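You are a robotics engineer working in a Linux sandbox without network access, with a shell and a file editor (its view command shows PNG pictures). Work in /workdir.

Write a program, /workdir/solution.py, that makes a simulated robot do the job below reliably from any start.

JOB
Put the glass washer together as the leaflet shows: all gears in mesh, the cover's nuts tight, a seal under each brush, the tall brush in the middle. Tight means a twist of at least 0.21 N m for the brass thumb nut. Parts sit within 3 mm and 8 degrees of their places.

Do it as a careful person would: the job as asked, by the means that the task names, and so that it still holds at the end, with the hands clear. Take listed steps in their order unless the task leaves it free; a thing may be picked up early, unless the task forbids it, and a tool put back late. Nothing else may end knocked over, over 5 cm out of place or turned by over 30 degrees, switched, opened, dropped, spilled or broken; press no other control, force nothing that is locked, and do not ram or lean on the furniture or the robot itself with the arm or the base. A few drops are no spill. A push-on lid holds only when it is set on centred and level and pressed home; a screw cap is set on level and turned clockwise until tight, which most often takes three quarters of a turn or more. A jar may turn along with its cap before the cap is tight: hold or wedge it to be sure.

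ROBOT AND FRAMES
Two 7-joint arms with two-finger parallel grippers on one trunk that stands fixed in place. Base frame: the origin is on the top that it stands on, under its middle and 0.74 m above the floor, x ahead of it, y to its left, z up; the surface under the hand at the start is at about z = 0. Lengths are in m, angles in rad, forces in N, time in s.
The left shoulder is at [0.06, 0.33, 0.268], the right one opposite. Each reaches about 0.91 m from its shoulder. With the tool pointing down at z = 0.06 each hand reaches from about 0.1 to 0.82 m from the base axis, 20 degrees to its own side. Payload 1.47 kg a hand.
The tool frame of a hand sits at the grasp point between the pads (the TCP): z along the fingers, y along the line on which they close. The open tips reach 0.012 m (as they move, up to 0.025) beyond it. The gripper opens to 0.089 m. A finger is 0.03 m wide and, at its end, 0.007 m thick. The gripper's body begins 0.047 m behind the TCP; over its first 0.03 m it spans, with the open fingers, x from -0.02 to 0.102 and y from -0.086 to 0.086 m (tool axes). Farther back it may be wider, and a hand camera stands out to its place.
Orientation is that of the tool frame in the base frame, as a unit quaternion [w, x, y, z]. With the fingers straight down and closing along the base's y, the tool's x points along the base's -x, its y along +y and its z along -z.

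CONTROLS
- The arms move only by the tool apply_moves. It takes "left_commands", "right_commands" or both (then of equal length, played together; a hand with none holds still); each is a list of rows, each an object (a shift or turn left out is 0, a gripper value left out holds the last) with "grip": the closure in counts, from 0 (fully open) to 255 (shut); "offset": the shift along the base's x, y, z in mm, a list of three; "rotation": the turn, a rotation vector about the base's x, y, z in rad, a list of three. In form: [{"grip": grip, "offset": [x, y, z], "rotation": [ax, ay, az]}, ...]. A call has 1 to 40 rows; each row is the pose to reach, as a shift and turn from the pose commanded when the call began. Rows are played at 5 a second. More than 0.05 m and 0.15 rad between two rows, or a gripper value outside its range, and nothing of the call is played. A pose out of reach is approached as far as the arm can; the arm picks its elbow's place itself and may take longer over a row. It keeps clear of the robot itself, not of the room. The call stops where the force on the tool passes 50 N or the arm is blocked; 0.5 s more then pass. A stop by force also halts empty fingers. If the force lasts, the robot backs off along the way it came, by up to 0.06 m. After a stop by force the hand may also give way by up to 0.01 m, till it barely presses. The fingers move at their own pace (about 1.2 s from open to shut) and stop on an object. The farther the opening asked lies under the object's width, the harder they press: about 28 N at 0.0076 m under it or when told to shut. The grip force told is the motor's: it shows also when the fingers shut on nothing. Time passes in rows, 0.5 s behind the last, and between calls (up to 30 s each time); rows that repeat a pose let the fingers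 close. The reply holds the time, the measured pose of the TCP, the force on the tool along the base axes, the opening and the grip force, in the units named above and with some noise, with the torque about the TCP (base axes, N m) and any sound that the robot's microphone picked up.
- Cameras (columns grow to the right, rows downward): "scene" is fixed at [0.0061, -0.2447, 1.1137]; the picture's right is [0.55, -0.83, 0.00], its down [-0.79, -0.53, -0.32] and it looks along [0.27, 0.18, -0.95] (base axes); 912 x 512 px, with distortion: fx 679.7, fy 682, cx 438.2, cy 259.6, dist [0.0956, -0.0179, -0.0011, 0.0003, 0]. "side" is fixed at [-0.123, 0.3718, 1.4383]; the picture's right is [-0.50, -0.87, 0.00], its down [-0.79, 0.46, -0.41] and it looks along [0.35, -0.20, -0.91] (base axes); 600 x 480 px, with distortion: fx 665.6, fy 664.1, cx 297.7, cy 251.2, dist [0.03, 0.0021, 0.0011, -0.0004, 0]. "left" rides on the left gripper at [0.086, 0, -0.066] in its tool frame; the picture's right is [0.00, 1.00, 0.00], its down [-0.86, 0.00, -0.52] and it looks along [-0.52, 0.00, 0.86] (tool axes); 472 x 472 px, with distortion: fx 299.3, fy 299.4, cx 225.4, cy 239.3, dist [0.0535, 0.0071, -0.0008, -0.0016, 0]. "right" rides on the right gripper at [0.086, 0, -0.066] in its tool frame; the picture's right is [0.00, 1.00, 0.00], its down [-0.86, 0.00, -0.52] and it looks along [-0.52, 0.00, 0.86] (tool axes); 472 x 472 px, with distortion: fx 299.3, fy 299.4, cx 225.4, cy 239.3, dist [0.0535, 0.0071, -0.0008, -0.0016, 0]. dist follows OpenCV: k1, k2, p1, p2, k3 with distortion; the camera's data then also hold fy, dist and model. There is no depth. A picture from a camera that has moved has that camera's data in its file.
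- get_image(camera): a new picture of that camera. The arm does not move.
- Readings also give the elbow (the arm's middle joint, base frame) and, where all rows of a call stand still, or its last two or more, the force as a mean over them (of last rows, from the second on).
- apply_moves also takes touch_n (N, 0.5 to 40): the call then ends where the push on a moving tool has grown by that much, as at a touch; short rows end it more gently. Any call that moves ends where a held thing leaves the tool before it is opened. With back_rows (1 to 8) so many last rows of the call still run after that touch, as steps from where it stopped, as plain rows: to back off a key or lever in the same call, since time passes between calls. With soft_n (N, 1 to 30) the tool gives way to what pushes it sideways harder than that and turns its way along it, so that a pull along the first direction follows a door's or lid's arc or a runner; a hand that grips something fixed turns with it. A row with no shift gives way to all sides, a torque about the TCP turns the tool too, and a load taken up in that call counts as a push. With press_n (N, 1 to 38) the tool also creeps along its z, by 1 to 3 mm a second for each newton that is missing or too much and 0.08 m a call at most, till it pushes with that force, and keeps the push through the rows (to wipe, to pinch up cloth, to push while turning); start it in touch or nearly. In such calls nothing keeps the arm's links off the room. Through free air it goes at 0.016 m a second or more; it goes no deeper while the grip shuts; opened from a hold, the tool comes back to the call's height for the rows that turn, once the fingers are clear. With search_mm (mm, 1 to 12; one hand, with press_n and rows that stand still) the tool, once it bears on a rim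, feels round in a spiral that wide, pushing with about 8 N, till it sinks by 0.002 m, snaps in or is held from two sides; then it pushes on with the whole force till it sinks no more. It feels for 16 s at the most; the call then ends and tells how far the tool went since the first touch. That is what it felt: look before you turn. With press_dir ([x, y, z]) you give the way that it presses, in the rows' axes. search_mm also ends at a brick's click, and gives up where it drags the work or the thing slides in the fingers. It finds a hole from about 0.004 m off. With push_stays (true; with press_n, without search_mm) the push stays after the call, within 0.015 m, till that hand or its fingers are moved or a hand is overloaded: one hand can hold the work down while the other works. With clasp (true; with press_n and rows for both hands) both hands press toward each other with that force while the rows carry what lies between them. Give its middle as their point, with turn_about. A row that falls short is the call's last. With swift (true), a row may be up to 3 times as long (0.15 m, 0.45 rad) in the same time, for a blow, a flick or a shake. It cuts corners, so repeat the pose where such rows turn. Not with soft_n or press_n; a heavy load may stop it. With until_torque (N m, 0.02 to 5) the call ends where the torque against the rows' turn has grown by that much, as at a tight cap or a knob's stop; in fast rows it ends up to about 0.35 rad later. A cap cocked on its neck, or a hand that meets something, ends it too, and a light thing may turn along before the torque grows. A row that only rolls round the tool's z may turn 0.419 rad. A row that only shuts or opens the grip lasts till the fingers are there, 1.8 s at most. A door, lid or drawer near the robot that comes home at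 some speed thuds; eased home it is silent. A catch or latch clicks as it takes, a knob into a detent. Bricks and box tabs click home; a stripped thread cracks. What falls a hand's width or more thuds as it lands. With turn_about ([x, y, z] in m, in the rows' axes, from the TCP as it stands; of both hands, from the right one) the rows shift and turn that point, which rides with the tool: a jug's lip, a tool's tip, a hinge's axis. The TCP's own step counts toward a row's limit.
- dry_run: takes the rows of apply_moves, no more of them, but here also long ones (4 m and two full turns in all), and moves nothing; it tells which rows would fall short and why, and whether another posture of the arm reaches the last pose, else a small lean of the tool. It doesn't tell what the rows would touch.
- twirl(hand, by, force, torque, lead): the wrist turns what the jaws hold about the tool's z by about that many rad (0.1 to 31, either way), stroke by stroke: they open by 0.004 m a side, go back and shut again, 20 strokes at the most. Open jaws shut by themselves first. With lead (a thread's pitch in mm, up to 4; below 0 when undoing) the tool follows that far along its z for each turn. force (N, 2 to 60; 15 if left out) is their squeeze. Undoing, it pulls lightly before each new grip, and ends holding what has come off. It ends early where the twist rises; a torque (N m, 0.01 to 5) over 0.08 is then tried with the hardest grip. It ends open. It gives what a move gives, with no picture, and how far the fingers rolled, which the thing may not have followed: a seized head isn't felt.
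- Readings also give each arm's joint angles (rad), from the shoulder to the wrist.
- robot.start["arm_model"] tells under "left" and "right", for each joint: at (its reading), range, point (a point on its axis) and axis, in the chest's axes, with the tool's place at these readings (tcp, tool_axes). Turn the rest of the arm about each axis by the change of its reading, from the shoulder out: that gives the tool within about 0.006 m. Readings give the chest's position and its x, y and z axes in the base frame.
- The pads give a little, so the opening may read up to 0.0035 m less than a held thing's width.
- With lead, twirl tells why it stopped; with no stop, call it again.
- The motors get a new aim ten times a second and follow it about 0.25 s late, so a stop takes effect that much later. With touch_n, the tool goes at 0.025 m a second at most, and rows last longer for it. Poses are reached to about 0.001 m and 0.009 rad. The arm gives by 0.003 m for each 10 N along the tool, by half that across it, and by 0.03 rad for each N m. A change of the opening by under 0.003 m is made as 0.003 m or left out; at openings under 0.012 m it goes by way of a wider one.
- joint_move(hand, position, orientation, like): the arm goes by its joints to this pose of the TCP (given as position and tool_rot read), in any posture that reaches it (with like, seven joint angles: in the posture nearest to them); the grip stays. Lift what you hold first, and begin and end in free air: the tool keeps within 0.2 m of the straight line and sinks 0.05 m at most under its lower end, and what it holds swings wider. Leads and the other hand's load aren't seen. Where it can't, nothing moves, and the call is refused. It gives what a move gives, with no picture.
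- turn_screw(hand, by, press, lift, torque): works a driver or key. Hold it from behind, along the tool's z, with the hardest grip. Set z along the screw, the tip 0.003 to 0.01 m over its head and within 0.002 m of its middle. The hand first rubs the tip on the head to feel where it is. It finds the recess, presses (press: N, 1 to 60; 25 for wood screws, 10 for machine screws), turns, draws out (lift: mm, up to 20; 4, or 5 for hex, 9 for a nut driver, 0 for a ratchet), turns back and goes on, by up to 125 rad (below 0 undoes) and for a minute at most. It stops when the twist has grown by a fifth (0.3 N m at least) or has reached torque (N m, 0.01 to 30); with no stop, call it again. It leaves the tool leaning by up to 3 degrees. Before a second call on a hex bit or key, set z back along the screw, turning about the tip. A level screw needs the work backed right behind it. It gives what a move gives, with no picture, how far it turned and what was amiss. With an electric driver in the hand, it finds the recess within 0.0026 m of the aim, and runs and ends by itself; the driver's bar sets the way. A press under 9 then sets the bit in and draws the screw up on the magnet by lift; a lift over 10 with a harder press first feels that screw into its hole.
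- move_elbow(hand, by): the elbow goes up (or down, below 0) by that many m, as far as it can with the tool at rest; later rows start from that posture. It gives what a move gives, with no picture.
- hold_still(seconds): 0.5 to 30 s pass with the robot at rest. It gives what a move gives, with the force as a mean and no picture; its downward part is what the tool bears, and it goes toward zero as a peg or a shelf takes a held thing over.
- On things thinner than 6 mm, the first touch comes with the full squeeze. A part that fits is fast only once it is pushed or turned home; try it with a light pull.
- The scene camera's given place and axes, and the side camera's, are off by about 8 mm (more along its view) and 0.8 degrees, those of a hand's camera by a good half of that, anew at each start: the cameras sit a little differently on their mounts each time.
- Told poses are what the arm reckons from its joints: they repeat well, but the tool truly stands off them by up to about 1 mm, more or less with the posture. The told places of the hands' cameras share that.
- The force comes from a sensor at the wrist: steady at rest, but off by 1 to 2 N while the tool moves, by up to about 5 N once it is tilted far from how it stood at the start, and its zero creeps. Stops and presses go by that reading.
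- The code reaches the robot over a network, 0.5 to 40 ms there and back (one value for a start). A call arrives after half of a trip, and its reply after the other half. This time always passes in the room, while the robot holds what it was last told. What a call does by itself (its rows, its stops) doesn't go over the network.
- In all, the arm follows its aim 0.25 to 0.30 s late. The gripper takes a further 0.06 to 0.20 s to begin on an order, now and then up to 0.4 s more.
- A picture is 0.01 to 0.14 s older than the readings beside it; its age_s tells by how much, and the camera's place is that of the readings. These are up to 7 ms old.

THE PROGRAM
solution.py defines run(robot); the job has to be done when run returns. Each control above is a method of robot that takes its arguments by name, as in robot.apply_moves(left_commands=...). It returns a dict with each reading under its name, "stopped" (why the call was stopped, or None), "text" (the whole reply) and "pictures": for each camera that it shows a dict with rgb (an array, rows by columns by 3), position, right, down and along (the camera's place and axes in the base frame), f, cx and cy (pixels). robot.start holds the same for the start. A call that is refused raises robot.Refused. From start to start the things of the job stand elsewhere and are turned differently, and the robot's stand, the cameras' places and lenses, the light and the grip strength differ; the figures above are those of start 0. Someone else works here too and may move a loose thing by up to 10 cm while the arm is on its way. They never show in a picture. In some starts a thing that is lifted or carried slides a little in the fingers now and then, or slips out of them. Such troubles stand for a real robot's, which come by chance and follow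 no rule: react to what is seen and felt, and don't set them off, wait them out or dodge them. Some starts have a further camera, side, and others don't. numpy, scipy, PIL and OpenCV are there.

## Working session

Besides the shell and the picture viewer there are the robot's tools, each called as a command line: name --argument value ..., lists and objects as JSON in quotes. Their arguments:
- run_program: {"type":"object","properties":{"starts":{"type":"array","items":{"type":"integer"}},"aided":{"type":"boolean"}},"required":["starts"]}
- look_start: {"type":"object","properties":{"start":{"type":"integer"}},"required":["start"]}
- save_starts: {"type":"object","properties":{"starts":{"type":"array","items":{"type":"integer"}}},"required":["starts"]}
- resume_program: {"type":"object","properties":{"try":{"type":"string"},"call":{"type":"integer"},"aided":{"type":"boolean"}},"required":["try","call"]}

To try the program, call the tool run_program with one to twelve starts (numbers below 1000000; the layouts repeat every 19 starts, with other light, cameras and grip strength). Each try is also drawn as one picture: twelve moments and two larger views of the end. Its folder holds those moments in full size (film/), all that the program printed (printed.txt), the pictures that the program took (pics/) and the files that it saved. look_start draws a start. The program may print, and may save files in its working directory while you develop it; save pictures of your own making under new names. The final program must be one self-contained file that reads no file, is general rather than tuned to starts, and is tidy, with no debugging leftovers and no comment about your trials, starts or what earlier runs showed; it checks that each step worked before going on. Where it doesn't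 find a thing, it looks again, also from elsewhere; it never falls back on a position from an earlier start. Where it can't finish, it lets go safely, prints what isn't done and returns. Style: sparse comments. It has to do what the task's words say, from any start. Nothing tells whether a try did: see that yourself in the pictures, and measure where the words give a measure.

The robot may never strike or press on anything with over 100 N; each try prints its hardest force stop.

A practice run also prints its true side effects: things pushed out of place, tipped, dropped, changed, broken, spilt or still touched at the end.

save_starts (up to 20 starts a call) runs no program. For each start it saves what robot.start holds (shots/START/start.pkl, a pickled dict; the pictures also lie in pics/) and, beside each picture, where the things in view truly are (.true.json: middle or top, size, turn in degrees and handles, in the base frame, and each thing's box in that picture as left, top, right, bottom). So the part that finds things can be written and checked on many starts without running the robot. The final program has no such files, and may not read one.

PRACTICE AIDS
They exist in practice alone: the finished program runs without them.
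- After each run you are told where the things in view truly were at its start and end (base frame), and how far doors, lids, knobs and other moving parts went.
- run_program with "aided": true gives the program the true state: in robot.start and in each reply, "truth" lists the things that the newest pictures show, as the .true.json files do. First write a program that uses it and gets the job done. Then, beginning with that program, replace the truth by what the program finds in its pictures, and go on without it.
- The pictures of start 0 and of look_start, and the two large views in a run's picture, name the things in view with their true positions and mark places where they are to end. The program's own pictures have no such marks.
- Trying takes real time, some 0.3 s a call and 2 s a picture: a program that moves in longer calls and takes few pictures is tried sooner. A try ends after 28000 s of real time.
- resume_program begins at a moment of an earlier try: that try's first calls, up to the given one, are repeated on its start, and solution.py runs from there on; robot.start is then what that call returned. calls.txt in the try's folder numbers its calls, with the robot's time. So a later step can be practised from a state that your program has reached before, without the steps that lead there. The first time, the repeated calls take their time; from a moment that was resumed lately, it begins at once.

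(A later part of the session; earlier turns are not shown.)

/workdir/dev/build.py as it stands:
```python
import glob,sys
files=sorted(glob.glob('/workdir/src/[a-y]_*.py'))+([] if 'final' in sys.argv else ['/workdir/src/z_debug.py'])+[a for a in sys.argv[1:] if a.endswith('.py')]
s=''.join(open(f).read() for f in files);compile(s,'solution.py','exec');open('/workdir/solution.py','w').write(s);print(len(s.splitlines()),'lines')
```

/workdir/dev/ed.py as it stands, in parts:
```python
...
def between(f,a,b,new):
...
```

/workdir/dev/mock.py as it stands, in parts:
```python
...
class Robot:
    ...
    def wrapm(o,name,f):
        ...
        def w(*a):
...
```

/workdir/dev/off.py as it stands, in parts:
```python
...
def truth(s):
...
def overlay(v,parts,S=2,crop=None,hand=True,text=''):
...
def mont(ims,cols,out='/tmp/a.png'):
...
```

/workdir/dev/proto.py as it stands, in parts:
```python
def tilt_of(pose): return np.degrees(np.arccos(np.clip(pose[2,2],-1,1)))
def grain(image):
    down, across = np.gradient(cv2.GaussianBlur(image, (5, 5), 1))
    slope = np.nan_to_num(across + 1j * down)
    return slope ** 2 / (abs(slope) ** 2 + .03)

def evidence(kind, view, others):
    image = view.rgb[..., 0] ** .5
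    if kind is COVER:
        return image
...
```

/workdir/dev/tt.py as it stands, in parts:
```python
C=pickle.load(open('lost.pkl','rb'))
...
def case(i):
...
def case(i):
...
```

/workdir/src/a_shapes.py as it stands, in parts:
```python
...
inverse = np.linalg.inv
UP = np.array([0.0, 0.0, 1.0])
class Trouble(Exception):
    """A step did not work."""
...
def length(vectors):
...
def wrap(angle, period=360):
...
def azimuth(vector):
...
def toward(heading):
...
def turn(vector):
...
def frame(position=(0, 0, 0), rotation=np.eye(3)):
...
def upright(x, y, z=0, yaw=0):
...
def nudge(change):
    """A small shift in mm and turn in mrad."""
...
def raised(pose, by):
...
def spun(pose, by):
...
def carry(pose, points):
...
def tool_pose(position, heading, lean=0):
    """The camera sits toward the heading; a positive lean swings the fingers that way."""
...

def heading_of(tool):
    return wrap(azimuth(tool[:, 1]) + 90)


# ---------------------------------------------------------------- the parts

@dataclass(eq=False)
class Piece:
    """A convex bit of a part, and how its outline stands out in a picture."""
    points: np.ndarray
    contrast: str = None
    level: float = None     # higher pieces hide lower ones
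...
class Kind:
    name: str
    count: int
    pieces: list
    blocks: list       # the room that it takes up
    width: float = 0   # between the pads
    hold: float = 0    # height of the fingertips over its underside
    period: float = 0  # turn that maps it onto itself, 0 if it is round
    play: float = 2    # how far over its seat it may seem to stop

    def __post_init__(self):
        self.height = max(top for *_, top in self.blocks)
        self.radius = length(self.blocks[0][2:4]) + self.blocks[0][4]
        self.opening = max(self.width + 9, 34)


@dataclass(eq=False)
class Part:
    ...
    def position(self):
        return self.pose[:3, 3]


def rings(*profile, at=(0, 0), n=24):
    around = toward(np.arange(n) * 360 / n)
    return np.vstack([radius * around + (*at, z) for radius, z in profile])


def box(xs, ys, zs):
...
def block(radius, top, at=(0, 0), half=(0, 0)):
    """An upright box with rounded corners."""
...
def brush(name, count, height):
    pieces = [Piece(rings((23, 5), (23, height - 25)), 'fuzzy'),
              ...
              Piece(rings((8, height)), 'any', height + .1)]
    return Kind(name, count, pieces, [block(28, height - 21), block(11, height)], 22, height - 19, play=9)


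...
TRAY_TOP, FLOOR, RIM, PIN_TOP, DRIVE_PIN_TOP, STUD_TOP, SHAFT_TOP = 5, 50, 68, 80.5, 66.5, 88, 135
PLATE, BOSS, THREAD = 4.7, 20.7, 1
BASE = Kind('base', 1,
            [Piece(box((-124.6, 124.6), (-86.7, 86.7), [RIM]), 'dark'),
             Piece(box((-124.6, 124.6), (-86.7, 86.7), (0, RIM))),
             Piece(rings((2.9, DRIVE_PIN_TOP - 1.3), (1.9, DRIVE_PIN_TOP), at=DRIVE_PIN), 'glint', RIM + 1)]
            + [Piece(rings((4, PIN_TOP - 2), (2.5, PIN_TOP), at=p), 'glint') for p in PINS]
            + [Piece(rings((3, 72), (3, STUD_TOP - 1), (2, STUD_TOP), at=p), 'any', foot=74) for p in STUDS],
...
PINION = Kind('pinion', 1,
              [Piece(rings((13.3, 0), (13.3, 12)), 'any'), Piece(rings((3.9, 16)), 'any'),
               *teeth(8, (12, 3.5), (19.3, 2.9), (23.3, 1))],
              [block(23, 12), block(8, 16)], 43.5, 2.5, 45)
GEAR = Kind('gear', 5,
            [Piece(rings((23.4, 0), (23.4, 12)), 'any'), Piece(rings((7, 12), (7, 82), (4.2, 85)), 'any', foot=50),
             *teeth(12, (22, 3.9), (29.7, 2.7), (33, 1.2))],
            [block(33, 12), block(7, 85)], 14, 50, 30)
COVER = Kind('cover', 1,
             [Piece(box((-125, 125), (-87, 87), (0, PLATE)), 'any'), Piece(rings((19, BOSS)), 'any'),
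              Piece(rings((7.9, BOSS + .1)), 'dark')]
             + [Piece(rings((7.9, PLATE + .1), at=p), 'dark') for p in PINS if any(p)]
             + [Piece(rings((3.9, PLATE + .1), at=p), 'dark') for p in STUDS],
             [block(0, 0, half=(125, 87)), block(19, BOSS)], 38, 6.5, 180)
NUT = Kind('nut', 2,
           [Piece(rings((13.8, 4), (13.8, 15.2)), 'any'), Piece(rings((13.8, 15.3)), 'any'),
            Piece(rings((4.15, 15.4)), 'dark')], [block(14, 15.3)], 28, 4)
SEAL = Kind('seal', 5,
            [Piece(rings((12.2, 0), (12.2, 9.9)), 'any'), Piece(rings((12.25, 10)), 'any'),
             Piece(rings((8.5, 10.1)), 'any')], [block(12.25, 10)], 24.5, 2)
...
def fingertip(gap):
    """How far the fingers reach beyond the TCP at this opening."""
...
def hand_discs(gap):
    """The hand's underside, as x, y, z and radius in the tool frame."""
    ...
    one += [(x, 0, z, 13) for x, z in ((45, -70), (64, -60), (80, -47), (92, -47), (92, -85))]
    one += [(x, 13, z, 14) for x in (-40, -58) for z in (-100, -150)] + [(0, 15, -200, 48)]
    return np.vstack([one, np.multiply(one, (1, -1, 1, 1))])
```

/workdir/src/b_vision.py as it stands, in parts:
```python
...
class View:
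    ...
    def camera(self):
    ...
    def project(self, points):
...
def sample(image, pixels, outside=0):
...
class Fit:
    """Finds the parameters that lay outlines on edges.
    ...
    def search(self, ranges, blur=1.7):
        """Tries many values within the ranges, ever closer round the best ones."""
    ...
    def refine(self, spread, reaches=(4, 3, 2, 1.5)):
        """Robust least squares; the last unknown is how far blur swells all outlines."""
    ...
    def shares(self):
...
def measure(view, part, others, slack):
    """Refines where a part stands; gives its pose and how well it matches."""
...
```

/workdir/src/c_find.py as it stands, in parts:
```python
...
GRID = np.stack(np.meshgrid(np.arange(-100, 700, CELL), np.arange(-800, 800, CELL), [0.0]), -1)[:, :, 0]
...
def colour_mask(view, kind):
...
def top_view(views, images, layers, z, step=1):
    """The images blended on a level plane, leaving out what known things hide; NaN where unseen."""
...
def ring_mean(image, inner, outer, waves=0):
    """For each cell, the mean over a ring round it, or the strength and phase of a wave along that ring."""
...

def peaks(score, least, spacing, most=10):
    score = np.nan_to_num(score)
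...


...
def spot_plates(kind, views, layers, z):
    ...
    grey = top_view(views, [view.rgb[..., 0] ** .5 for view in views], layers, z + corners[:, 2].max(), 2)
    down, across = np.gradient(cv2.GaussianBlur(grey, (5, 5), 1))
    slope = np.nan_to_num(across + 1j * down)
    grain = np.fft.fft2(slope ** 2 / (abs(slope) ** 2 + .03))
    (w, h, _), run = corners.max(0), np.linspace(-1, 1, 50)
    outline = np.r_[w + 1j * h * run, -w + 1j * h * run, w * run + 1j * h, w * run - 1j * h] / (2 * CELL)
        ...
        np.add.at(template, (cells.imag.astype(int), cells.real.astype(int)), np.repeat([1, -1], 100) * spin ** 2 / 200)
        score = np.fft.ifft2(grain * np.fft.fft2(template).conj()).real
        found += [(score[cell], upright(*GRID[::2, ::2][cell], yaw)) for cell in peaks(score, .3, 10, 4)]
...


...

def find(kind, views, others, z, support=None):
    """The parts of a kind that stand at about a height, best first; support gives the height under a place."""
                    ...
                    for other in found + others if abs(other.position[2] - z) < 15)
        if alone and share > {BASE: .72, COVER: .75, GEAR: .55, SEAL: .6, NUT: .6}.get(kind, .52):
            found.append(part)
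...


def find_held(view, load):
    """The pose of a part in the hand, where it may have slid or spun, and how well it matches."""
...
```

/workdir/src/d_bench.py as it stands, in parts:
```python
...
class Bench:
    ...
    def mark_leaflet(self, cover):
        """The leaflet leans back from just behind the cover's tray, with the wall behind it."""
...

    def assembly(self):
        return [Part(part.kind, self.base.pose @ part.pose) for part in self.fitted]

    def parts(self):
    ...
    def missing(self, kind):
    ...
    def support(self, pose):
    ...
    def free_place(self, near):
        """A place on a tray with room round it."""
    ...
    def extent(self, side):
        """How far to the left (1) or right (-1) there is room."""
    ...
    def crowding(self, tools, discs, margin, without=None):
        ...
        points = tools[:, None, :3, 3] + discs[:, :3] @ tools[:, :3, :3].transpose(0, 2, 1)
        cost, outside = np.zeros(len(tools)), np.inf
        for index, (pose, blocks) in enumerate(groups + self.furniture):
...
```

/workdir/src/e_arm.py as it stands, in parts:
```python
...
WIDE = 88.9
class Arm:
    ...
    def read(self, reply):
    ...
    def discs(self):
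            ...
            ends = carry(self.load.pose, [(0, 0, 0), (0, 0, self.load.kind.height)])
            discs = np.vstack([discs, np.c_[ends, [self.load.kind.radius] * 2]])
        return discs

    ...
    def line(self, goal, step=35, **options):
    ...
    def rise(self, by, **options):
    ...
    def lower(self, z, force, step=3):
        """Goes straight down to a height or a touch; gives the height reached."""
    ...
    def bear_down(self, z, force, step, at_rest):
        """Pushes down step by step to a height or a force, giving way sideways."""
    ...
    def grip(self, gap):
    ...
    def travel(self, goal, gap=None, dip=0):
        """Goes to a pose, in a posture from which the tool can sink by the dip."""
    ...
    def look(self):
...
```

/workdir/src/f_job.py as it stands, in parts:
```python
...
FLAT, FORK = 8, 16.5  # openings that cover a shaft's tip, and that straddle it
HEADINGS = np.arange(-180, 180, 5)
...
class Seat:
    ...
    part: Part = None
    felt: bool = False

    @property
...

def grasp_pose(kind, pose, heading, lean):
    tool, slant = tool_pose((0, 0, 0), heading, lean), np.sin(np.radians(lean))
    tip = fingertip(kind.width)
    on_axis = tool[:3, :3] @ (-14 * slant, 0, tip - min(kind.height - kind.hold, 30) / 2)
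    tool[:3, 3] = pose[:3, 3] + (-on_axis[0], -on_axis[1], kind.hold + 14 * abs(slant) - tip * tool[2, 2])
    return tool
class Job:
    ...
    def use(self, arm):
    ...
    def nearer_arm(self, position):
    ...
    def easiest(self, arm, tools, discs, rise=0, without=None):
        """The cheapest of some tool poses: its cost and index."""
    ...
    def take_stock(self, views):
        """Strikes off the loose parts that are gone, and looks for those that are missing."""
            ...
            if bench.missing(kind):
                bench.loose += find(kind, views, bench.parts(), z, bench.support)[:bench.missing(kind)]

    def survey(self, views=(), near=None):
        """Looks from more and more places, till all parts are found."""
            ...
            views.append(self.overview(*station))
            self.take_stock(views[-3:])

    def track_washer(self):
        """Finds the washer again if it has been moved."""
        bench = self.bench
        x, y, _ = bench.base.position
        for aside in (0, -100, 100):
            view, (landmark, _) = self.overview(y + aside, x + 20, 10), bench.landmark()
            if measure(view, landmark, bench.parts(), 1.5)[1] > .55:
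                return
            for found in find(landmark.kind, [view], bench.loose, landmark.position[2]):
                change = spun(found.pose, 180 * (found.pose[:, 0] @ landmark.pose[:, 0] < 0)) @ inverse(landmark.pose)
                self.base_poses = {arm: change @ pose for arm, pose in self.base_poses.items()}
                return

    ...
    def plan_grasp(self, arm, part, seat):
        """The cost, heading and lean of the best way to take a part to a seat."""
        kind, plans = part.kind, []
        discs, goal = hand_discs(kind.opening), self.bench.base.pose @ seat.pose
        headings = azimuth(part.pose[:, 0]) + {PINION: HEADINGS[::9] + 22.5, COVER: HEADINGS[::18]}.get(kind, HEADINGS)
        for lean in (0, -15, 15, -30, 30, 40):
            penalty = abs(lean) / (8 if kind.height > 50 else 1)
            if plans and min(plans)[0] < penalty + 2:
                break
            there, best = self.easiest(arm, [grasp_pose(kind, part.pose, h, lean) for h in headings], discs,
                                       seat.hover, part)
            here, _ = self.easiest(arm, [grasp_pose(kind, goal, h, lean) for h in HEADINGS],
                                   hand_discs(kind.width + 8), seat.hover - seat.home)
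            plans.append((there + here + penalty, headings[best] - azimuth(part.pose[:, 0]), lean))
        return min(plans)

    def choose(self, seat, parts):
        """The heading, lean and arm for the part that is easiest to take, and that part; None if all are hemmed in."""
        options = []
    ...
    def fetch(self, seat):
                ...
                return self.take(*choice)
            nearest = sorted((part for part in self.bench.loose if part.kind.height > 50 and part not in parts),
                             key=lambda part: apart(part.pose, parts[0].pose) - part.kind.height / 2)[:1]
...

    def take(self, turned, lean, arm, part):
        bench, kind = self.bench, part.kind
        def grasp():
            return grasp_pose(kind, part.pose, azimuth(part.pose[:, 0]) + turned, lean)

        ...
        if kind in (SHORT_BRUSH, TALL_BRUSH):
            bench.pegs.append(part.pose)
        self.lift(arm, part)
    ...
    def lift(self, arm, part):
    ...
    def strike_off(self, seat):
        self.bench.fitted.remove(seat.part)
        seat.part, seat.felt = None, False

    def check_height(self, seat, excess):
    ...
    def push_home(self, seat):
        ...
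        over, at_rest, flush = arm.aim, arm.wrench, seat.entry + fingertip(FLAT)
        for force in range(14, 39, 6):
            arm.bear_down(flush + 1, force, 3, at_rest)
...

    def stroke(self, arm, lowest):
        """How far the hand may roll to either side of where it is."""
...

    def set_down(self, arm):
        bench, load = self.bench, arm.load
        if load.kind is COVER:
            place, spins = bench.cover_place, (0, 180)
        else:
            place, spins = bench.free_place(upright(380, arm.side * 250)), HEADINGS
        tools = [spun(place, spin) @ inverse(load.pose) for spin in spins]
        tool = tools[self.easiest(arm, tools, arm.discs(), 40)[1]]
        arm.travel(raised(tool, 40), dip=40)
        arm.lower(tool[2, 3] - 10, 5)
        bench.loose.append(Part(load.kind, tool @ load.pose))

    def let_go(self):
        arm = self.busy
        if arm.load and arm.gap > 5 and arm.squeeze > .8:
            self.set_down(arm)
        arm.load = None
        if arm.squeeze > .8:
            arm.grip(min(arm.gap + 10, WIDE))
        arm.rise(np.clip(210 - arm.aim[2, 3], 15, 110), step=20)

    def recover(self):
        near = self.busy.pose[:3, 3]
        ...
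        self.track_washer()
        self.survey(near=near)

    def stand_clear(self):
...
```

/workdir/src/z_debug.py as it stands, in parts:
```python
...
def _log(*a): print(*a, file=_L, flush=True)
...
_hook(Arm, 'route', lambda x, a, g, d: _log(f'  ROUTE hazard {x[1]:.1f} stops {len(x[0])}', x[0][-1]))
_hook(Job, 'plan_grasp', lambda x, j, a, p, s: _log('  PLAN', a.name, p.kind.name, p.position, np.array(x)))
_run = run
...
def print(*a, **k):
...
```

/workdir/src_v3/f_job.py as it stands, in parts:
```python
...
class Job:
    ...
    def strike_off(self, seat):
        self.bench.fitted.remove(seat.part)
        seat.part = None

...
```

View /tmp/a.png

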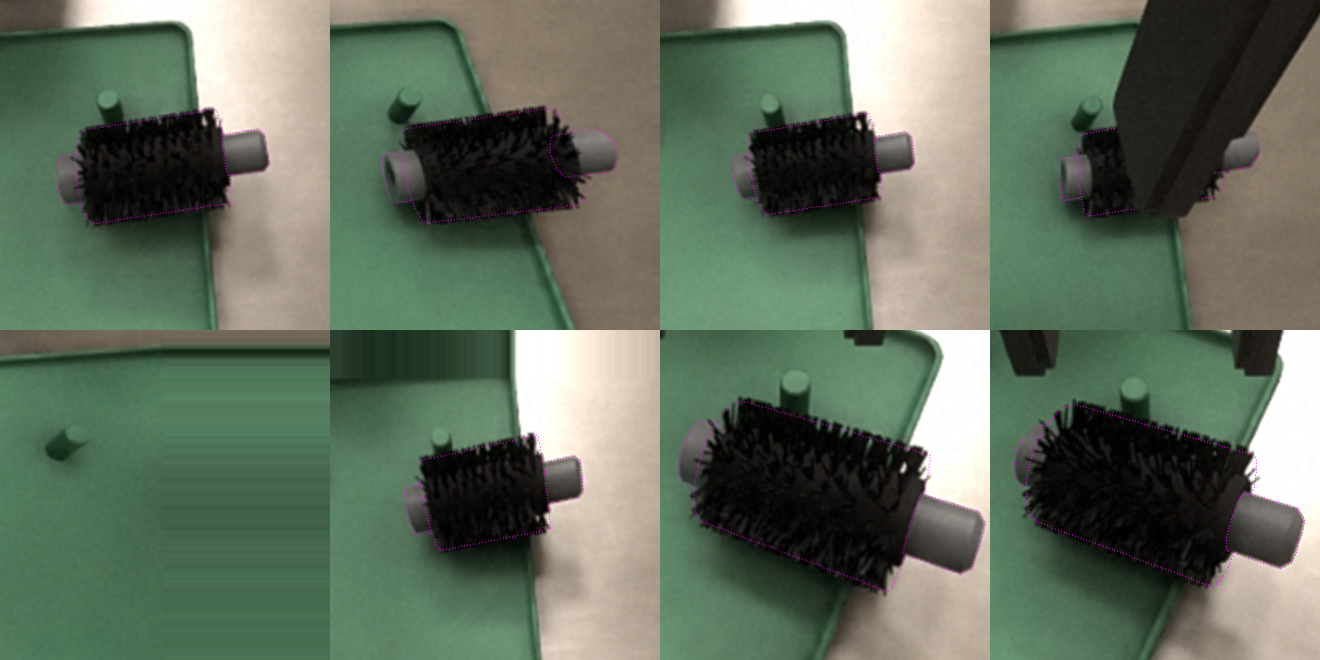

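```bash
cd /workdir/dev; ./e <<'E'
sub('a_shapes.py',
'''def heading_of(tool):
    return wrap(azimuth(tool[:, 1]) + 90)
''','''def heading_of(tool):
    return wrap(azimuth(tool[:, 1]) + 90)


def lean_of(tool):
    return azimuth((-tool[2, 2], tool[2, 0]))


def tilt_of(pose):
    return azimuth((pose[2, 2], length(pose[:2, 2])))
''',
'''seem to stop

    def __post_init__(self):
''','''seem to stop
    flank: list = None  # its pieces as they look from the side

    def __post_init__(self):
        self.flank = self.flank or [Piece(piece.points, piece.contrast, piece.level) for piece in self.pieces]
''',
'''        self.opening = max(self.width + 9, 34)
''','''        self.opening = max(self.width + 9, 34)
        self.tall = self.height > 50
        self.least_lean = -55 if self.tall else -35  # beyond that the camera meets the ground
''',
'''        return self.pose[:3, 3]

''','''        return self.pose[:3, 3]

    @property
    def points(self):
        return carry(self.pose, np.vstack([piece.points for piece in self.kind.flank]))

''',
'''    return Kind(name, count, pieces, [block(28, height - 21), block(11, height)], 22, height - 19, play=9)''',
'''    flank = [Piece(rings((25, 14), (25, height - 24)), 'fuzzy'), pieces[1], Piece(rings((12.5, 0), (12.5, 14)), 'any')]
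    return Kind(name, count, pieces, [block(28, height - 21), block(11, height)], 22, height - 19, play=9, flank=flank)''',
"43.5, 2.5, 45)","43.5, 2.5, 45, play=9)",
"+ [(0, 15, -200, 48)]","+ [(0, 15, z, 48) for z in (-200, -260)]")

sub('c_find.py',
'''def peaks(score''','''def grain(image):
    """The edges in an image, as complex numbers up to 1 at twice the angle of their normals."""
    down, across = np.gradient(cv2.GaussianBlur(image, (5, 5), 1))
    slope = np.nan_to_num(across + 1j * down)
    return slope ** 2 / (abs(slope) ** 2 + .03)


def peaks(score''',
'''    down, across = np.gradient(cv2.GaussianBlur(grey, (5, 5), 1))
    slope = np.nan_to_num(across + 1j * down)
    grain = np.fft.fft2(slope ** 2 / (abs(slope) ** 2 + .03))
''','''    spectrum = np.fft.fft2(grain(grey))
''',"ifft2(grain *","ifft2(spectrum *",
"def find(kind, views, others, z, support=None):","def find(kind, views, others, z, support=None, least=.52):",
"share > {BASE: .72, COVER: .75, GEAR: .55, SEAL: .6, NUT: .6}.get(kind, .52):","share > max(least, {BASE: .72, COVER: .75, GEAR: .55, SEAL: .6, NUT: .6}.get(kind, 0)):",
'''def find_held(''','''def clues(kind, view, others):
    """Where a picture shows a part's colour, or the fine detail of gear teeth, off the known things."""
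    known = view.layers([part for part in others if part.kind not in (BASE, COVER)]) > -50
    if kind is GEAR:
        known |= cv2.morphologyEx(view.layers(others), cv2.MORPH_GRADIENT, np.ones((3, 3))) > 0
        grey, edges = (15 * view.rgb[..., 0] ** .5).astype(np.uint8), grain(view.rgb[..., 0] ** .5)
        means = cv2.blur(np.dstack([edges.real, edges.imag, abs(edges) + 1e-3]), (15, 15))
        mask = (cv2.absdiff(grey, cv2.medianBlur(grey, 11)) > 7) * (1 - length(means[..., :2]) / means[..., 2])
    else:
        mask = colour_mask(view, kind)
    return mask * (cv2.blur(known * 1.0, (9, 9)) < .01)


def hub(kind):
    """The point of a part that gives it away."""
    return BOSS * UP if kind is COVER else kind.flank[0].points.mean(0)


def spot_fallen(kind, views, others, area):
    """Points over an area where the hub of a part may be, however it lies."""
    layers = [view.layers([part for part in others if part.kind.height > 100]) for view in views]
    images = [view.rgb[..., 0] ** .5 if kind is COVER else clues(kind, view, others) for view in views]
    heights, scores = np.arange(10, 161, 6), []
    for z in heights:
        seen = top_view(views, images, layers, z)
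        if kind is COVER:
            edges = grain(seen)
            scores.append(sum(ring_mean(edges.real, *rim, 2).real + ring_mean(edges.imag, *rim, 2).imag
                              for rim in ((6, 9), (17, 20))))
        else:
            scores.append(ring_mean(seen ** 2, 0, max(kind.radius, kind.height / 3)))
    best, score = heights[np.argmax(scores, 0)], np.max(scores, 0) * area
    return [GRID[cell] + best[cell] * UP for cell in peaks(score, .01 + score.max() / 4, 60, 5)]


def find_fallen(kind, point, views, others):
    """Fits a part with its hub near a point to several views, starting from all attitudes; None if it isn't there."""
    layers, size = [view.layers(others) for view in views], 10 + kind.height / 6
    around = point + rings((kind.radius + kind.height / 2, 0))
    worth = [(sample(levels, view.project(around), np.inf) < point[2] + 40).mean() ** 3 / length(view.camera[:3, 3] - point)
             for view, levels in zip(views, layers)]
    sights = [(views[k], kind.flank, point[2] + kind.radius, layers[k]) for k in np.argsort(worth)[-4:]]

    def fitted(attitude):
        def pose(x):
            return frame(point) @ nudge(x) @ attitude @ frame(-hub(kind))

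        fit = Fit(sights, lambda x: [inverse(view.camera) @ pose(x) for view, *_ in sights], 6)
        fit.search((.7 * size, .7 * size, 1.4 * size, 280, 280, 280), 5).search((3, 3, 6, 120, 120, 120), 2)
        return np.mean(fit.refine([30] * 3 + [500] * 3).shares()), pose(fit.x)

    share, pose = max((fitted(frame(rotation=turn(np.radians(tilt) * toward(heading))) @ upright(0, 0, 0, spin))
                       for tilt in range(0, {COVER: 31, SEAL: 91}.get(kind, 181), 30)
                       for heading in np.arange(0, 360, 360 / int(11.9 * np.sin(np.radians(tilt)) + 1))
                       for spin in range(0, 180 if kind is COVER else 1, 20)), key=lambda result: result[0])
    return Part(kind, pose) if share > .6 else None


def find_held(''',
"ring_mean(edges.real, *rim, 2).real + ring_mean(edges.imag, *rim, 2).imag","ring_mean(edges.real, *radii, 2).real + ring_mean(edges.imag, *radii, 2).imag","for rim in ((6","for radii in ((6")

sub('d_bench.py',
'''    def assembly(self):''','''    def open_area(self):
        """The cells of the grid between the robot and the leaflet."""
        x, y, _ = np.moveaxis(GRID, -1, 0)
        leaflet = (x > self.cover_place[0, 3] + 130) & (abs(y - self.cover_place[1, 3]) < 260)
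        return (x > np.where(abs(y) < 70, 170, 100)) & (y < self.extent(1)) & (-y < self.extent(-1)) & ~leaflet

    def assembly(self):''',
'''        cost, outside = np.zeros''','''        points[..., 2] -= np.outer(1 - tools[:, 2, 2] ** 2, discs[:, 3])
        cost, outside = np.zeros''')
sub('d_bench.py',"leaflet = (x >","behind = (x >","& ~leaflet","& ~behind")
sub('e_arm.py',
'''            discs = np.vstack([discs, np.c_[ends, [self.load.kind.radius] * 2]])''',
'''            edge = self.load.points[:48:4]
            discs = np.vstack([discs, np.c_[ends, [self.load.kind.radius] * 2], np.c_[edge, np.zeros(len(edge))]])''')

sub('f_job.py',"    felt: bool = False\n","",
"        seat.part, seat.felt = None, False","        seat.part = None",
'''                bench.loose += find(kind, views, bench.parts(), z, bench.support)[:bench.missing(kind)]''',
'''                found = find(kind, views, bench.parts(), z, bench.support, .64 if self.to_do else .52)
                bench.loose += found[:bench.missing(kind)]''',
'''            self.take_stock(views[-3:])
''','''            self.take_stock(views[-3:])
        return views

    def look_round(self, point):
        arm, views = self.use(self.nearer_arm(point)), []
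        for sector in np.split(HEADINGS, 4):
            tools = [tool_pose((*point[:2], 240) + (35 - 3.5 * lean) * toward(heading), heading, lean)
                     for heading in sector[3:-3:2] for lean in (0, 15)]
            cost, best = self.easiest(arm, tools, hand_discs(WIDE))
            if cost < 25:
                arm.travel(tools[best], WIDE)
                views.append(arm.look())
        return views
''',
'''        """The cost, heading and lean of the best way to take a part to a seat."""''',
'''        """The cost of the best way to take a part to a seat, and the tool's pose on the part."""''',
"headings = azimuth(part.pose[:, 0]) + {PINION","headings = {PINION",
"(8 if kind.height > 50 else 1)","(8 if kind.tall else 1)",
'''[grasp_pose(kind, part.pose, h, lean) for h in headings], discs,''','''[part.pose @ grasp_pose(kind, h, lean) for h in headings], discs,''',
"[grasp_pose(kind, goal, h, lean) for h in HEADINGS]","[goal @ grasp_pose(kind, h, lean) for h in HEADINGS]",
'''headings[best] - azimuth(part.pose[:, 0]), lean))
        return min(plans)
''','''headings[best], lean))
        cost, heading, lean = min(plans)
        return cost, grasp_pose(kind, heading, lean)

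    def plan_rescue(self, arm, part):
        """The same for a fallen part, which is to be stood up."""
        kind, plans = part.kind, [(np.inf, None)]
        tips = box((-15, 15), (-kind.opening / 2, kind.opening / 2), [fingertip(kind.width)])
        ground = max(part.points[:, 2].min(), TRAY_TOP) + .5
        deeper = upright(0, 0, -10 * (tilt_of(part.pose) > 50 and not kind.tall))
        for lean in range(-125, 56, 10):
            tools = [part.pose @ deeper @ grasp_pose(kind, heading, lean) for heading in HEADINGS]
            tools = [raised(tool, max(ground - carry(tool, tips)[:, 2].min(), 0))
                     for tool in tools if abs(tool[2, 1]) < .15 and -32 < lean_of(tool) < 58]
            if tools:
                cost, best = self.easiest(arm, tools, hand_discs(kind.opening), 70, part)
                plans.append((cost + abs(lean) / 8 + 15 * (lean < kind.least_lean), inverse(part.pose) @ tools[best]))
        return min(plans, key=lambda plan: plan[0])
''',
'''"""The heading, lean and arm for the part that is easiest to take, and that part; None if all are hemmed in."""''',
'''"""The hold and the arm for the part that is easiest to take, and that part; None if all are hemmed in."""''',
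"if part.kind.height > 50 and part not in parts","if part.kind.tall and part not in parts",
"def take(self, turned, lean, arm, part):","def take(self, hold, arm, part):",
"            return grasp_pose(kind, part.pose, azimuth(part.pose[:, 0]) + turned, lean)","            return part.pose @ hold",
"bench.pegs.append(part.pose)","bench.pegs.append(upright(*part.position))",
'''def grasp_pose(kind, pose, heading, lean):
''','''def grasp_pose(kind, heading, lean):
    """The tool's pose in the frame of a part."""
''',
"pose[:3, 3] + (-on_axis[0], -on_axis[1], kind.hold + 14 * abs(slant) - tip * tool[2, 2])","-on_axis[0], -on_axis[1], kind.hold + 14 * abs(slant) - tip * tool[2, 2]")

between('f_job.py',"        for force in range(14, 39, 6):","    def stroke(",'''        for force in (14, 18, 22):
            arm.bear_down(flush + 1, force, 3, at_rest)
            if arm.pose[2, 3] > flush + 5:  # a cocked seal comes level when its top is drawn toward the high side
                arm.line(frame(force / 7 * toward(azimuth((arm.wrench - at_rest)[3:]) + 90)) @ arm.aim)
        if arm.pose[2, 3] > flush + 5:
            arm.line(over, 10)
            self.strike_off(seat)
            arm.grip(SEAL.opening)
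            arm.lower(flush - 3, 5)
            self.lift(arm, Part(SEAL, upright(*over[:2, 3], seat.entry - 5)))
            raise Trouble('the seal is cocked')
        arm.bear_down(flush + 1, 34, 3, at_rest)
        felt = (arm.wrench - at_rest)[2] > 2.5
        arm.line(over, 10)
        arm.grip(FORK)
        arm.bear_down(home + 1, 36, 10, at_rest)
        arm.rise(-2.5)
        excess = arm.pose[2, 3] - home
        arm.line(over, 15)
        seal = Part(SEAL, raised(self.bench.base.pose @ seat.part.pose, excess))
        if not felt and measure(arm.look(), seal, [], 1.5)[1] < .45:
            excess = -np.inf
        if self.check_height(seat, excess) > 1.5:
            raise Trouble('the seal does not go home')

''')
between('f_job.py',"    def set_down(","    def let_go(",'''    def set_down(self, arm):
        """Puts the load on a tray, upright if the hold allows it."""
        bench, load, hold = self.bench, arm.load, inverse(arm.load.pose)
        lean = max(lean_of(hold), load.kind.least_lean - 3)
        if load.kind.tall and lean > lean_of(hold):
            lean = lean_of(arm.pose)
        tool = tool_pose(hold[:3, 3], heading_of(hold), lean)
        points = carry(tool, load.points)
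        tool[:3, 3] -= *(points.min(0) + points.max(0))[:2] / 2, points[:, 2].min()
        if load.kind is COVER:
            place, spins = bench.cover_place, (0, 180)
        else:
            place, spins = bench.free_place(upright(380, arm.side * 250)), HEADINGS
        tools = [spun(place, spin) @ tool for spin in spins]
        tool = tools[self.easiest(arm, tools, arm.discs(), 40)[1]]
        arm.travel(raised(tool, 40), dip=40)
        arm.lower(tool[2, 3] - 10, 5)
        bench.loose.append(Part(load.kind, tool @ load.pose))

''')
sub('f_job.py','''    def recover(self):''','''    def rescue(self, kind, point, views):
        """Stands a part on a tray if it lies near the point; that may take several holds."""
        bench = self.bench
        for _ in range(4):
            part = find_fallen(kind, point, views + self.look_round(point), bench.parts())
            if not part:
                return
            if tilt_of(part.pose) < 5 and part.position[2] < TRAY_TOP + 3:
                bench.loose.append(Part(kind, upright(*part.position[:2], bench.support(part.pose), azimuth(part.pose[:, 0]))))
                return
            cost, hold, arm = min(((*self.plan_rescue(arm, part), arm) for arm in self.arms), key=lambda plan: plan[0])
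            if cost > 75:
                return
            bench.loose.append(part)
            self.take(hold, arm, part)
            self.let_go()
            if tilt_of(bench.loose[-1].pose) < 5:
                return
            point, views = carry(bench.loose.pop().pose, hub(kind)), []

    def recover(self):''',
'''        self.survey(near=near)
''','''        bench, kind, views = self.bench, self.to_do[0].kind, self.survey(near=near)
        for point in spot_fallen(kind, views, bench.parts(), bench.open_area()) if bench.missing(kind) else []:
            if bench.missing(kind):
                self.rescue(kind, point, views)
''')
sub('z_debug.py',"p.position, np.array(x)))","p.position, round(x[0], 1), round(lean_of(x[1]))))\n_hook(Job, 'plan_rescue', lambda x, j, a, p: _log('  RESCUE PLAN', a.name, round(x[0], 1), x[1] is not None and (round(lean_of(x[1])), round(lean_of(p.pose @ x[1])), round(heading_of(p.pose @ x[1])))))\n_hook(globals(), 'spot_fallen', lambda x, k, *a: _log('  HINTS', k.name, *x))\n_hook(globals(), 'find_fallen', lambda x, k, p, v, o: _log('  FALLEN', k.name, p, [w.n for w in v], x and (carry(x.pose, (0, 0, k.height / 2)), round(tilt_of(x.pose)), round(azimuth(x.pose[:, 2])))))")
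E
cat mock.py
```

```text
# kinematic dry test of the planner on all layouts, with perfect perception
from off import *
import off
WALL={6:-505,14:-510,3:-560,9:-560,7:-650}
class Robot:
    class Refused(Exception):pass
    def __init__(s,n):
        s.start=pickle.load(open(f'/workdir/shots/{n}/start.pkl','rb'));s.r=dict(s.start);s.n=0;s.ext=np.zeros(3);s.worst=(0,'')
    def bind(s,job): s.job=job;s.A={a.name:a for a in job.arms};s.cmd={a.name:a.chain(a.joints[None])[0][0] for a in job.arms}
    def visit(s,h,Q):
        a=s.A[h];T,ax,pv=a.chain(Q);e=np.vstack([pv[:,3]-55*ax[:,3],pv[:,3]+15*ax[:,3]]);s.n+=1
        if s.n>2 and len(Q)>1:
            st=a.strain(Q).max()
            if st>s.worst[0]: s.worst=(round(st),h[0],s.job.to_do[0].kind.name if s.job.to_do else '-',T[a.strain(Q).argmax(),:3,3].round(),Q[a.strain(Q).argmax()].round(1))
            s.ext=np.maximum(s.ext,[e[:,1].max()+58,58-e[:,1].min(),0])
        s.r[h+'_position']=T[-1,:3,3]/1000;s.r[h+'_tool_rot']=np.roll(Rotation.from_matrix(T[-1,:3,:3]).as_quat(),1);s.r[h+'_joint angles']=Q[-1];s.r['stopped']=None
    def joint_move(s,hand,position,orientation,like):
        a=s.A[hand];G=frame(1000*np.array(position),Rotation.from_quat(np.roll(orientation,-1)).as_matrix());q,m,_=a.solve(np.array([like]),G[None],4)
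        if m[0]>2: print('  unreachable',G[:3,3],m)
        s.visit(hand,np.linspace(a.joints,q[0],20));s.cmd[hand]=G;return s.r
    def apply_moves(s,**kw):
        h='left' if 'left_commands' in kw else 'right';a=s.A[h];q=a.joints[None];Q=[];assert len(kw[h+'_commands'])<=40
        for row in kw[h+'_commands']:
            G=nudged(s.cmd[h],np.r_[row['offset'],1000*np.array(row['rotation'])]);q=a.solve(q,G[None],3)[0];Q.append(q[0])
            if 'grip' in row:
                g=WIDE*(1-row['grip']/255);w=s.job.to_do[0].kind.width if s.job.to_do else 0;w=w*(abs(g-FORK)>.01)*(abs(g-FLAT)>.01);s.r[h+'_finger_gap']=max(g,w)/1000;s.r[h+'_grip_force']=20*(g<w)
        short={11:7,25:7,36:14.8,4:5}.get(kw.get('touch_n'),0)
        if short and not (short==7 and s.job.to_do[0].kind is SEAL): G=raised(G,short);Q.append(a.solve(q,G[None],3)[0][0])
        s.cmd[h]=G;s.visit(h,np.array(Q));s.r['stopped']='touch' if short else None;s.r[h+'_ft_torque']=[0,0,.3*(0<length(row['rotation'])<.06)]
        if 'until_torque' in kw: s.r['stopped']='torque'
        return s.r
    def hold_still(s,seconds): return s.r
def layout(n):
    T=fulltruth(n);P=[p for p in T if p.kind is PINION][0];b=[p for p in T if p.kind is SHORT_BRUSH and p.position[0]>380][0];C=[p for p in T if p.kind is COVER][0]
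    R=upright(*P.position[:2],0,azimuth(b.position-P.position)-azimuth([140,194.5]));L=spun(at_height(C.pose,0),90)
    T=[p for p in T if p.kind is not SEAL]+[Part(SEAL,R@upright(70,-17+55*k,5)) for k in range(5)]
    if n==4:T.append(Part(GEAR,upright(168,-445,5)))
    if n==14:T.append(Part(SHORT_BRUSH,upright(180,590,5)))
    return T,[(R@upright(15,93),np.array([165,145])),(L@upright(-40,0),np.array([165,145]))]
for n in (map(int,sys.argv[1:]) if len(sys.argv)>1 else range(19)):
    T,trays=layout(n);r=Robot(n);job=Job(r);r.bind(job);log=[];t=time.time()
    class V: pass
    def look(a): v=V();v.tool=a.pose;v.mount=MOUNT.copy();v.channels={'glint':np.zeros((30,30),np.float32)};v.project=lambda X:X[:,:2];return v
    Arm.bear_down=lambda a,z,f,s,r:(a.line(at_height(a.aim,z+1.5 if f==36 else z-1)),setattr(a,"wrench",a.wrench+9));Arm.look=look;off.calibrate=lambda v,b=None:(MOUNT.copy(),b and b.pose);off.find_trays=lambda v:trays
    off.find=lambda k,v,o,*a:[p for p in T if p.kind is k];off.measure=lambda v,p,*a:(p.pose,1);off.measure_held=lambda v,l,*g:(l.pose,1)
    def wrapm(o,name,f):
        g=getattr(o,name)
        def w(*a):
            x=g(*a);m=f(x,*a)
            if m:log.append(m)
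            return x
        setattr(o,name,w)
    pg={}
    wrapm(job,'plan_grasp',lambda x,a,p,s:pg.update({(a,p):x[0]}))
    wrapm(job,'choose',lambda x,s,P:('%s%s(%d,%d)h%d/%d:%.0f'%(x[2].name[0],s.kind.name[:2].upper(),*x[3].position[:2],wrap(x[0]+azimuth(x[3].pose[:,0])),x[1],pg[x[2],x[3]])) if (x[1] and s.kind.height<50) or pg[x[2],x[3]]>9+6*(s.kind is PINION) else '')
    wrapm(job,'stroke',lambda x,*a:'st%d..%d'%tuple(x))
    for a in job.arms: wrapm(a,'route',lambda x,*g:'!%.0f%s'%(x[1],'v'*(len(x[0])>2)) if x[1]>14 else '')
    try: job.run();job.stand_clear()
    except Trouble as e: log.append('FAIL '+str(e))
    print(n,'%.0fs'%(time.time()-t),r.ext[:2].round(),int(job.bench.extent(1)),int(job.bench.extent(-1)),r.worst,' '.join(log),flush=True)
```

```bash
cd /workdir/dev; grep -c "def rescue\|def plan_rescue" ../src/f_job.py; python - <<'E'
s=open('mock.py').read()
i=s.index("    wrapm(job,'choose'");j=s.index("    wrapm(job,'stroke'")
s=s[:i]+"""    wrapm(job,'choose',lambda x,s,P:'HEMMED' if not x else ('%s%s(%d,%d)h%d/%d:%.0f'%(x[1].name[0],s.kind.name[:2].upper(),*x[2].position[:2],heading_of(x[2].pose@x[0]),round(lean_of(x[0])),pg[x[1],x[2]])) if (abs(lean_of(x[0]))>1 and s.kind.height<50) or pg[x[1],x[2]]>9+6*(s.kind is PINION) else '')\n"""+s[j:]
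open('mock.py','w').write(s)
E
export OMP_NUM_THREADS=1 OPENBLAS_NUM_THREADS=1; (python mock.py 0 1 2 3 4 5 6 7 8 9 > /tmp/m1 2>&1) & python mock.py 10 11 12 13 14 15 16 17 18 > /tmp/m2 2>&1; wait; cat /tmp/m1 /tmp/m2 | sed -E 's/array\([^)]*\)//g' | cut -c1-420
```

```text
2
0 22s [501. 525.] 663 610 (8, 'r', '-', , ) st130..-130 st130..-130 rSE(388,-402)h53/15:19 !16v
1 25s [629. 561.] 649 603 (25, 'r', '-', , ) st130..-130 rNU(469,-288)h-120/0:10 st130..-130 rSE(387,-158)h-179/0:15 rSE(408,-377)h60/15:18 !16v
2 24s [482. 567.] 622 603 (19, 'r', '-', , ) st80..-130 rNU(477,-300)h-50/0:9 st130..-130 rSE(412,-387)h58/15:18 !15v
3 27s [512. 505.] 746 503 (4, 'r', 'nut', , ) st130..-130 st130..-130 rSE(460,-281)h59/15:18 rTA(528,-266)h30/40:14 !16v
4 25s [486. 557.] 593 663 (2, 'r', 'gear', , ) st130..-130 st130..-130 rSE(336,-456)h54/15:19 !16v
5 22s [501. 602.] 530 702 (2, 'r', 'tall brush', , ) st130..-130 rNU(501,-381)h-120/0:10 st130..-130 rSE(416,-253)h-173/0:18 rSE(442,-471)h61/15:19 rTA(510,-452)h0/40:11
6 23s [545. 490.] 783 490 (11, 'l', '-', , ) st130..-130 rNU(466,-169)h-125/0:13 st130..-130 rSE(397,-252)h55/15:22
7 28s [482. 550.] 691 557 (49, 'r', '-', , ) !29v st130..-130 rNU(514,-257)h-50/0:10 st130..0 rSE(448,-343)h57/15:18 !16v
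8 25s [483. 556.] 643 613 (20, 'r', '-', , ) st130..-130 st130..-130 rSE(425,-395)h58/15:18 !18v
9 25s [564. 499.] 734 495 (4, 'r', 'tall brush', , ) st130..-130 rNU(466,-204)h-125/0:12 st10..-130 rSE(397,-288)h60/15:20 !18v
10 25s [538. 527.] 686 551 (5, 'r', 'nut', , ) rPI(279,-326)h-23/0:18 st90..-130 st130..-130 rSE(348,-344)h58/15:25 !17v
11 26s [483. 558.] 690 599 (8, 'r', '-', , ) st130..-130 rNU(464,-305)h-125/0:9 st130..-130 rSE(392,-169)h-178/0:11 rSE(397,-389)h56/15:19 !20v
12 25s [512. 504.] 731 505 (5, 'r', 'tall brush', , ) st130..-130 st130..-130 rSE(382,-298)h59/15:23 !17v
13 27s [576. 508.] 751 507 (12, 'l', 'short brush', , ) rPI(272,-279)h-20/0:16 st130..-130 rNU(408,-207)h-50/0:10 st130..-130 rSE(342,-293)h57/15:28 !21v !17v !18v
14 26s [542. 497.] 793 490 (10, 'r', 'tall brush', , ) st130..-130 rNU(419,-168)h-55/0:11 st130..-130 rSE(350,-31)h-60/15:19 rSE(349,-251)h54/15:29 !21v
15 25s [528. 592.] 640 601 (24, 'r', 'seal', , ) rPI(290,-371)h71/0:17 st130..-130 rNU(425,-296)h65/-15:23 !23v st70..-130 rSE(360,-383)h63/15:20 !20v
16 24s [497. 548.] 534 706 (25, 'r', '-', , ) st130..-130 rNU(469,-418)h-55/0:10 st130..-130 rSE(399,-501)h54/15:18 !18v
17 25s [482. 562.] 638 606 (28, 'r', '-', , ) st130..-130 rNU(469,-318)h-55/0:10 st130..-130 rSE(399,-401)h54/15:19 !15v
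18 26s [482. 497.] 790 503 (2, 'r', 'gear', , ) st130..-130 rNU(492,-205)h-125/0:10 st130..-130 rSE(426,-290)h57/15:19 !14v
```

```bash
cd /workdir/dev; cat > t3.py <<'E'
ims=[]
class R: pass
for i in eval(sys.argv[1]):
    k,V,O,T=case(i);t=time.time();s=C[i][1] if i<25 else (84,114)[i-25]
    r=R();r.start=pickle.load(open(f'/workdir/shots/{s%19}/start.pkl','rb'));job=Job(r);b=job.bench
    b.base=O[0];b.fitted=V[-1].fitted;b.loose=O[1+len(b.fitted):];b.trays=V[-1].trays;b.mark_leaflet([p for p in truth(s) if p.kind is COVER][0])
    H=spot_fallen(k,V,O,b.open_area());P=None
    for j,h in enumerate(H):
        P=find_fallen(k,h,V,O)
        if P: break
    if not P: print(i,k.name,'none',len(H));continue
    pl=[job.plan_rescue(a,P) for a in job.arms]
    print(i,j,k.name,'%.0fs'%(time.time()-t),[t[1] for t in T],'(%d,%d,%d)t%d az%d'%(*carry(P.pose,(0,0,k.height/2)),tilt_of(P.pose),azimuth(P.pose[:,2])),['%.0f rel%.0f lean%.0f'%(c,lean_of(h),lean_of(P.pose@h)) for c,h in pl if h is not None],flush=True)
    v=min(V,key=lambda v:length(v.project(P.position[None])[0]-(236,180)))
    ims.append(overlay(v,[Part(Kind('',1,k.flank,k.blocks),P.pose)],S=.5 if k is COVER else 1.5 if k.height>50 else 3,crop=(carry(P.pose,(0,0,k.height/2)),200),hand=False,text=str(i)))
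mont(ims,6,sys.argv[2])
E
(cat tt.py t3.py | ./py '[0,1,2,3,4,5,25,6,7,8]' /tmp/b1.png > /tmp/o1 2>&1) & cat tt.py t3.py | ./py '[9,10,11,12,15,16,17,18,19,20,21,22,23,24,26]' /tmp/b2.png > /tmp/o2 2>&1; wait; cat /tmp/o1 /tmp/o2; python -c "
import cv2,numpy as np;cv2.imwrite('/tmp/a.png',np.vstack([cv2.imread('/tmp/b%d.png'%i) for i in (1,2)]))"
```

```text
0 0 cover 42s [0] (388,266,22)t0 az-58 ['1 rel-5 lean-5', '1 rel5 lean5']
1 0 cover 21s [34] (455,165,84)t34 az21 ['10 rel35 lean1', '9 rel35 lean1']
2 0 cover 22s [15] (377,178,55)t15 az91 ['1 rel-5 lean-19', '1 rel5 lean-9']
3 0 cover 24s [0] (411,360,22)t0 az-64 ['1 rel-5 lean-5', '3 rel25 lean25']
4 0 cover 23s [18] (432,214,61)t17 az59 ['1 rel-5 lean-22', '3 rel15 lean-2']
5 0 cover 23s [25] (493,-138,45)t24 az-5 ['14 rel15 lean-10', '13 rel5 lean-20']
25 0 cover 39s [20] (400,210,51)t14 az73 ['1 rel-5 lean-17', '1 rel5 lean-9']
6 0 gear 14s [110] (276,-354,20)t109 az24 ['52 rel-75 lean35', '57 rel-75 lean35']
7 0 gear 13s [105, 106, 110] (253,-68,22)t105 az-83 ['11 rel-55 lean51', '9 rel-55 lean51']
8 2 gear 23s [17, 30] (385,-122,104)t29 az149 ['1 rel-5 lean24', '1 rel5 lean-24']
9 nut none 1
10 nut none 2
11 0 nut 9s [] (389,-15,58)t3 az24 ['8 rel-15 lean-12', '8 rel15 lean12']
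12 0 nut 10s [] (451,-23,74)t8 az97 ['2 rel-5 lean2', '1 rel5 lean-2']
15 0 seal 6s [90, 180, 180] (370,-103,10)t88 az34 ['40 rel-75 lean13', '43 rel-75 lean13']
16 0 seal 6s [134] (370,-105,22)t48 az166 ['106 rel-35 lean13', '107 rel-35 lean13']
17 0 seal 6s [57] (441,-131,10)t79 az-64 ['99 rel55 lean-25', '89 rel55 lean-25']
18 0 short brush 10s [103] (494,29,29)t103 az88 ['41 rel-65 lean39', '43 rel-75 lean29']
19 1 short brush 15s [50, 103] (494,28,30)t102 az88 ['45 rel-65 lean37', '51 rel-65 lean38']
20 short brush none 3
21 short brush none 2
22 short brush none 5
23 tall brush none 5
24 0 tall brush 9s [] (260,-335,27)t90 az118 ['37 rel-55 lean36', '24 rel-45 lean46']
26 0 short brush 28s [95] (260,451,33)t82 az96 ['20 rel55 lean-27', '84 rel-105 lean-23']
```

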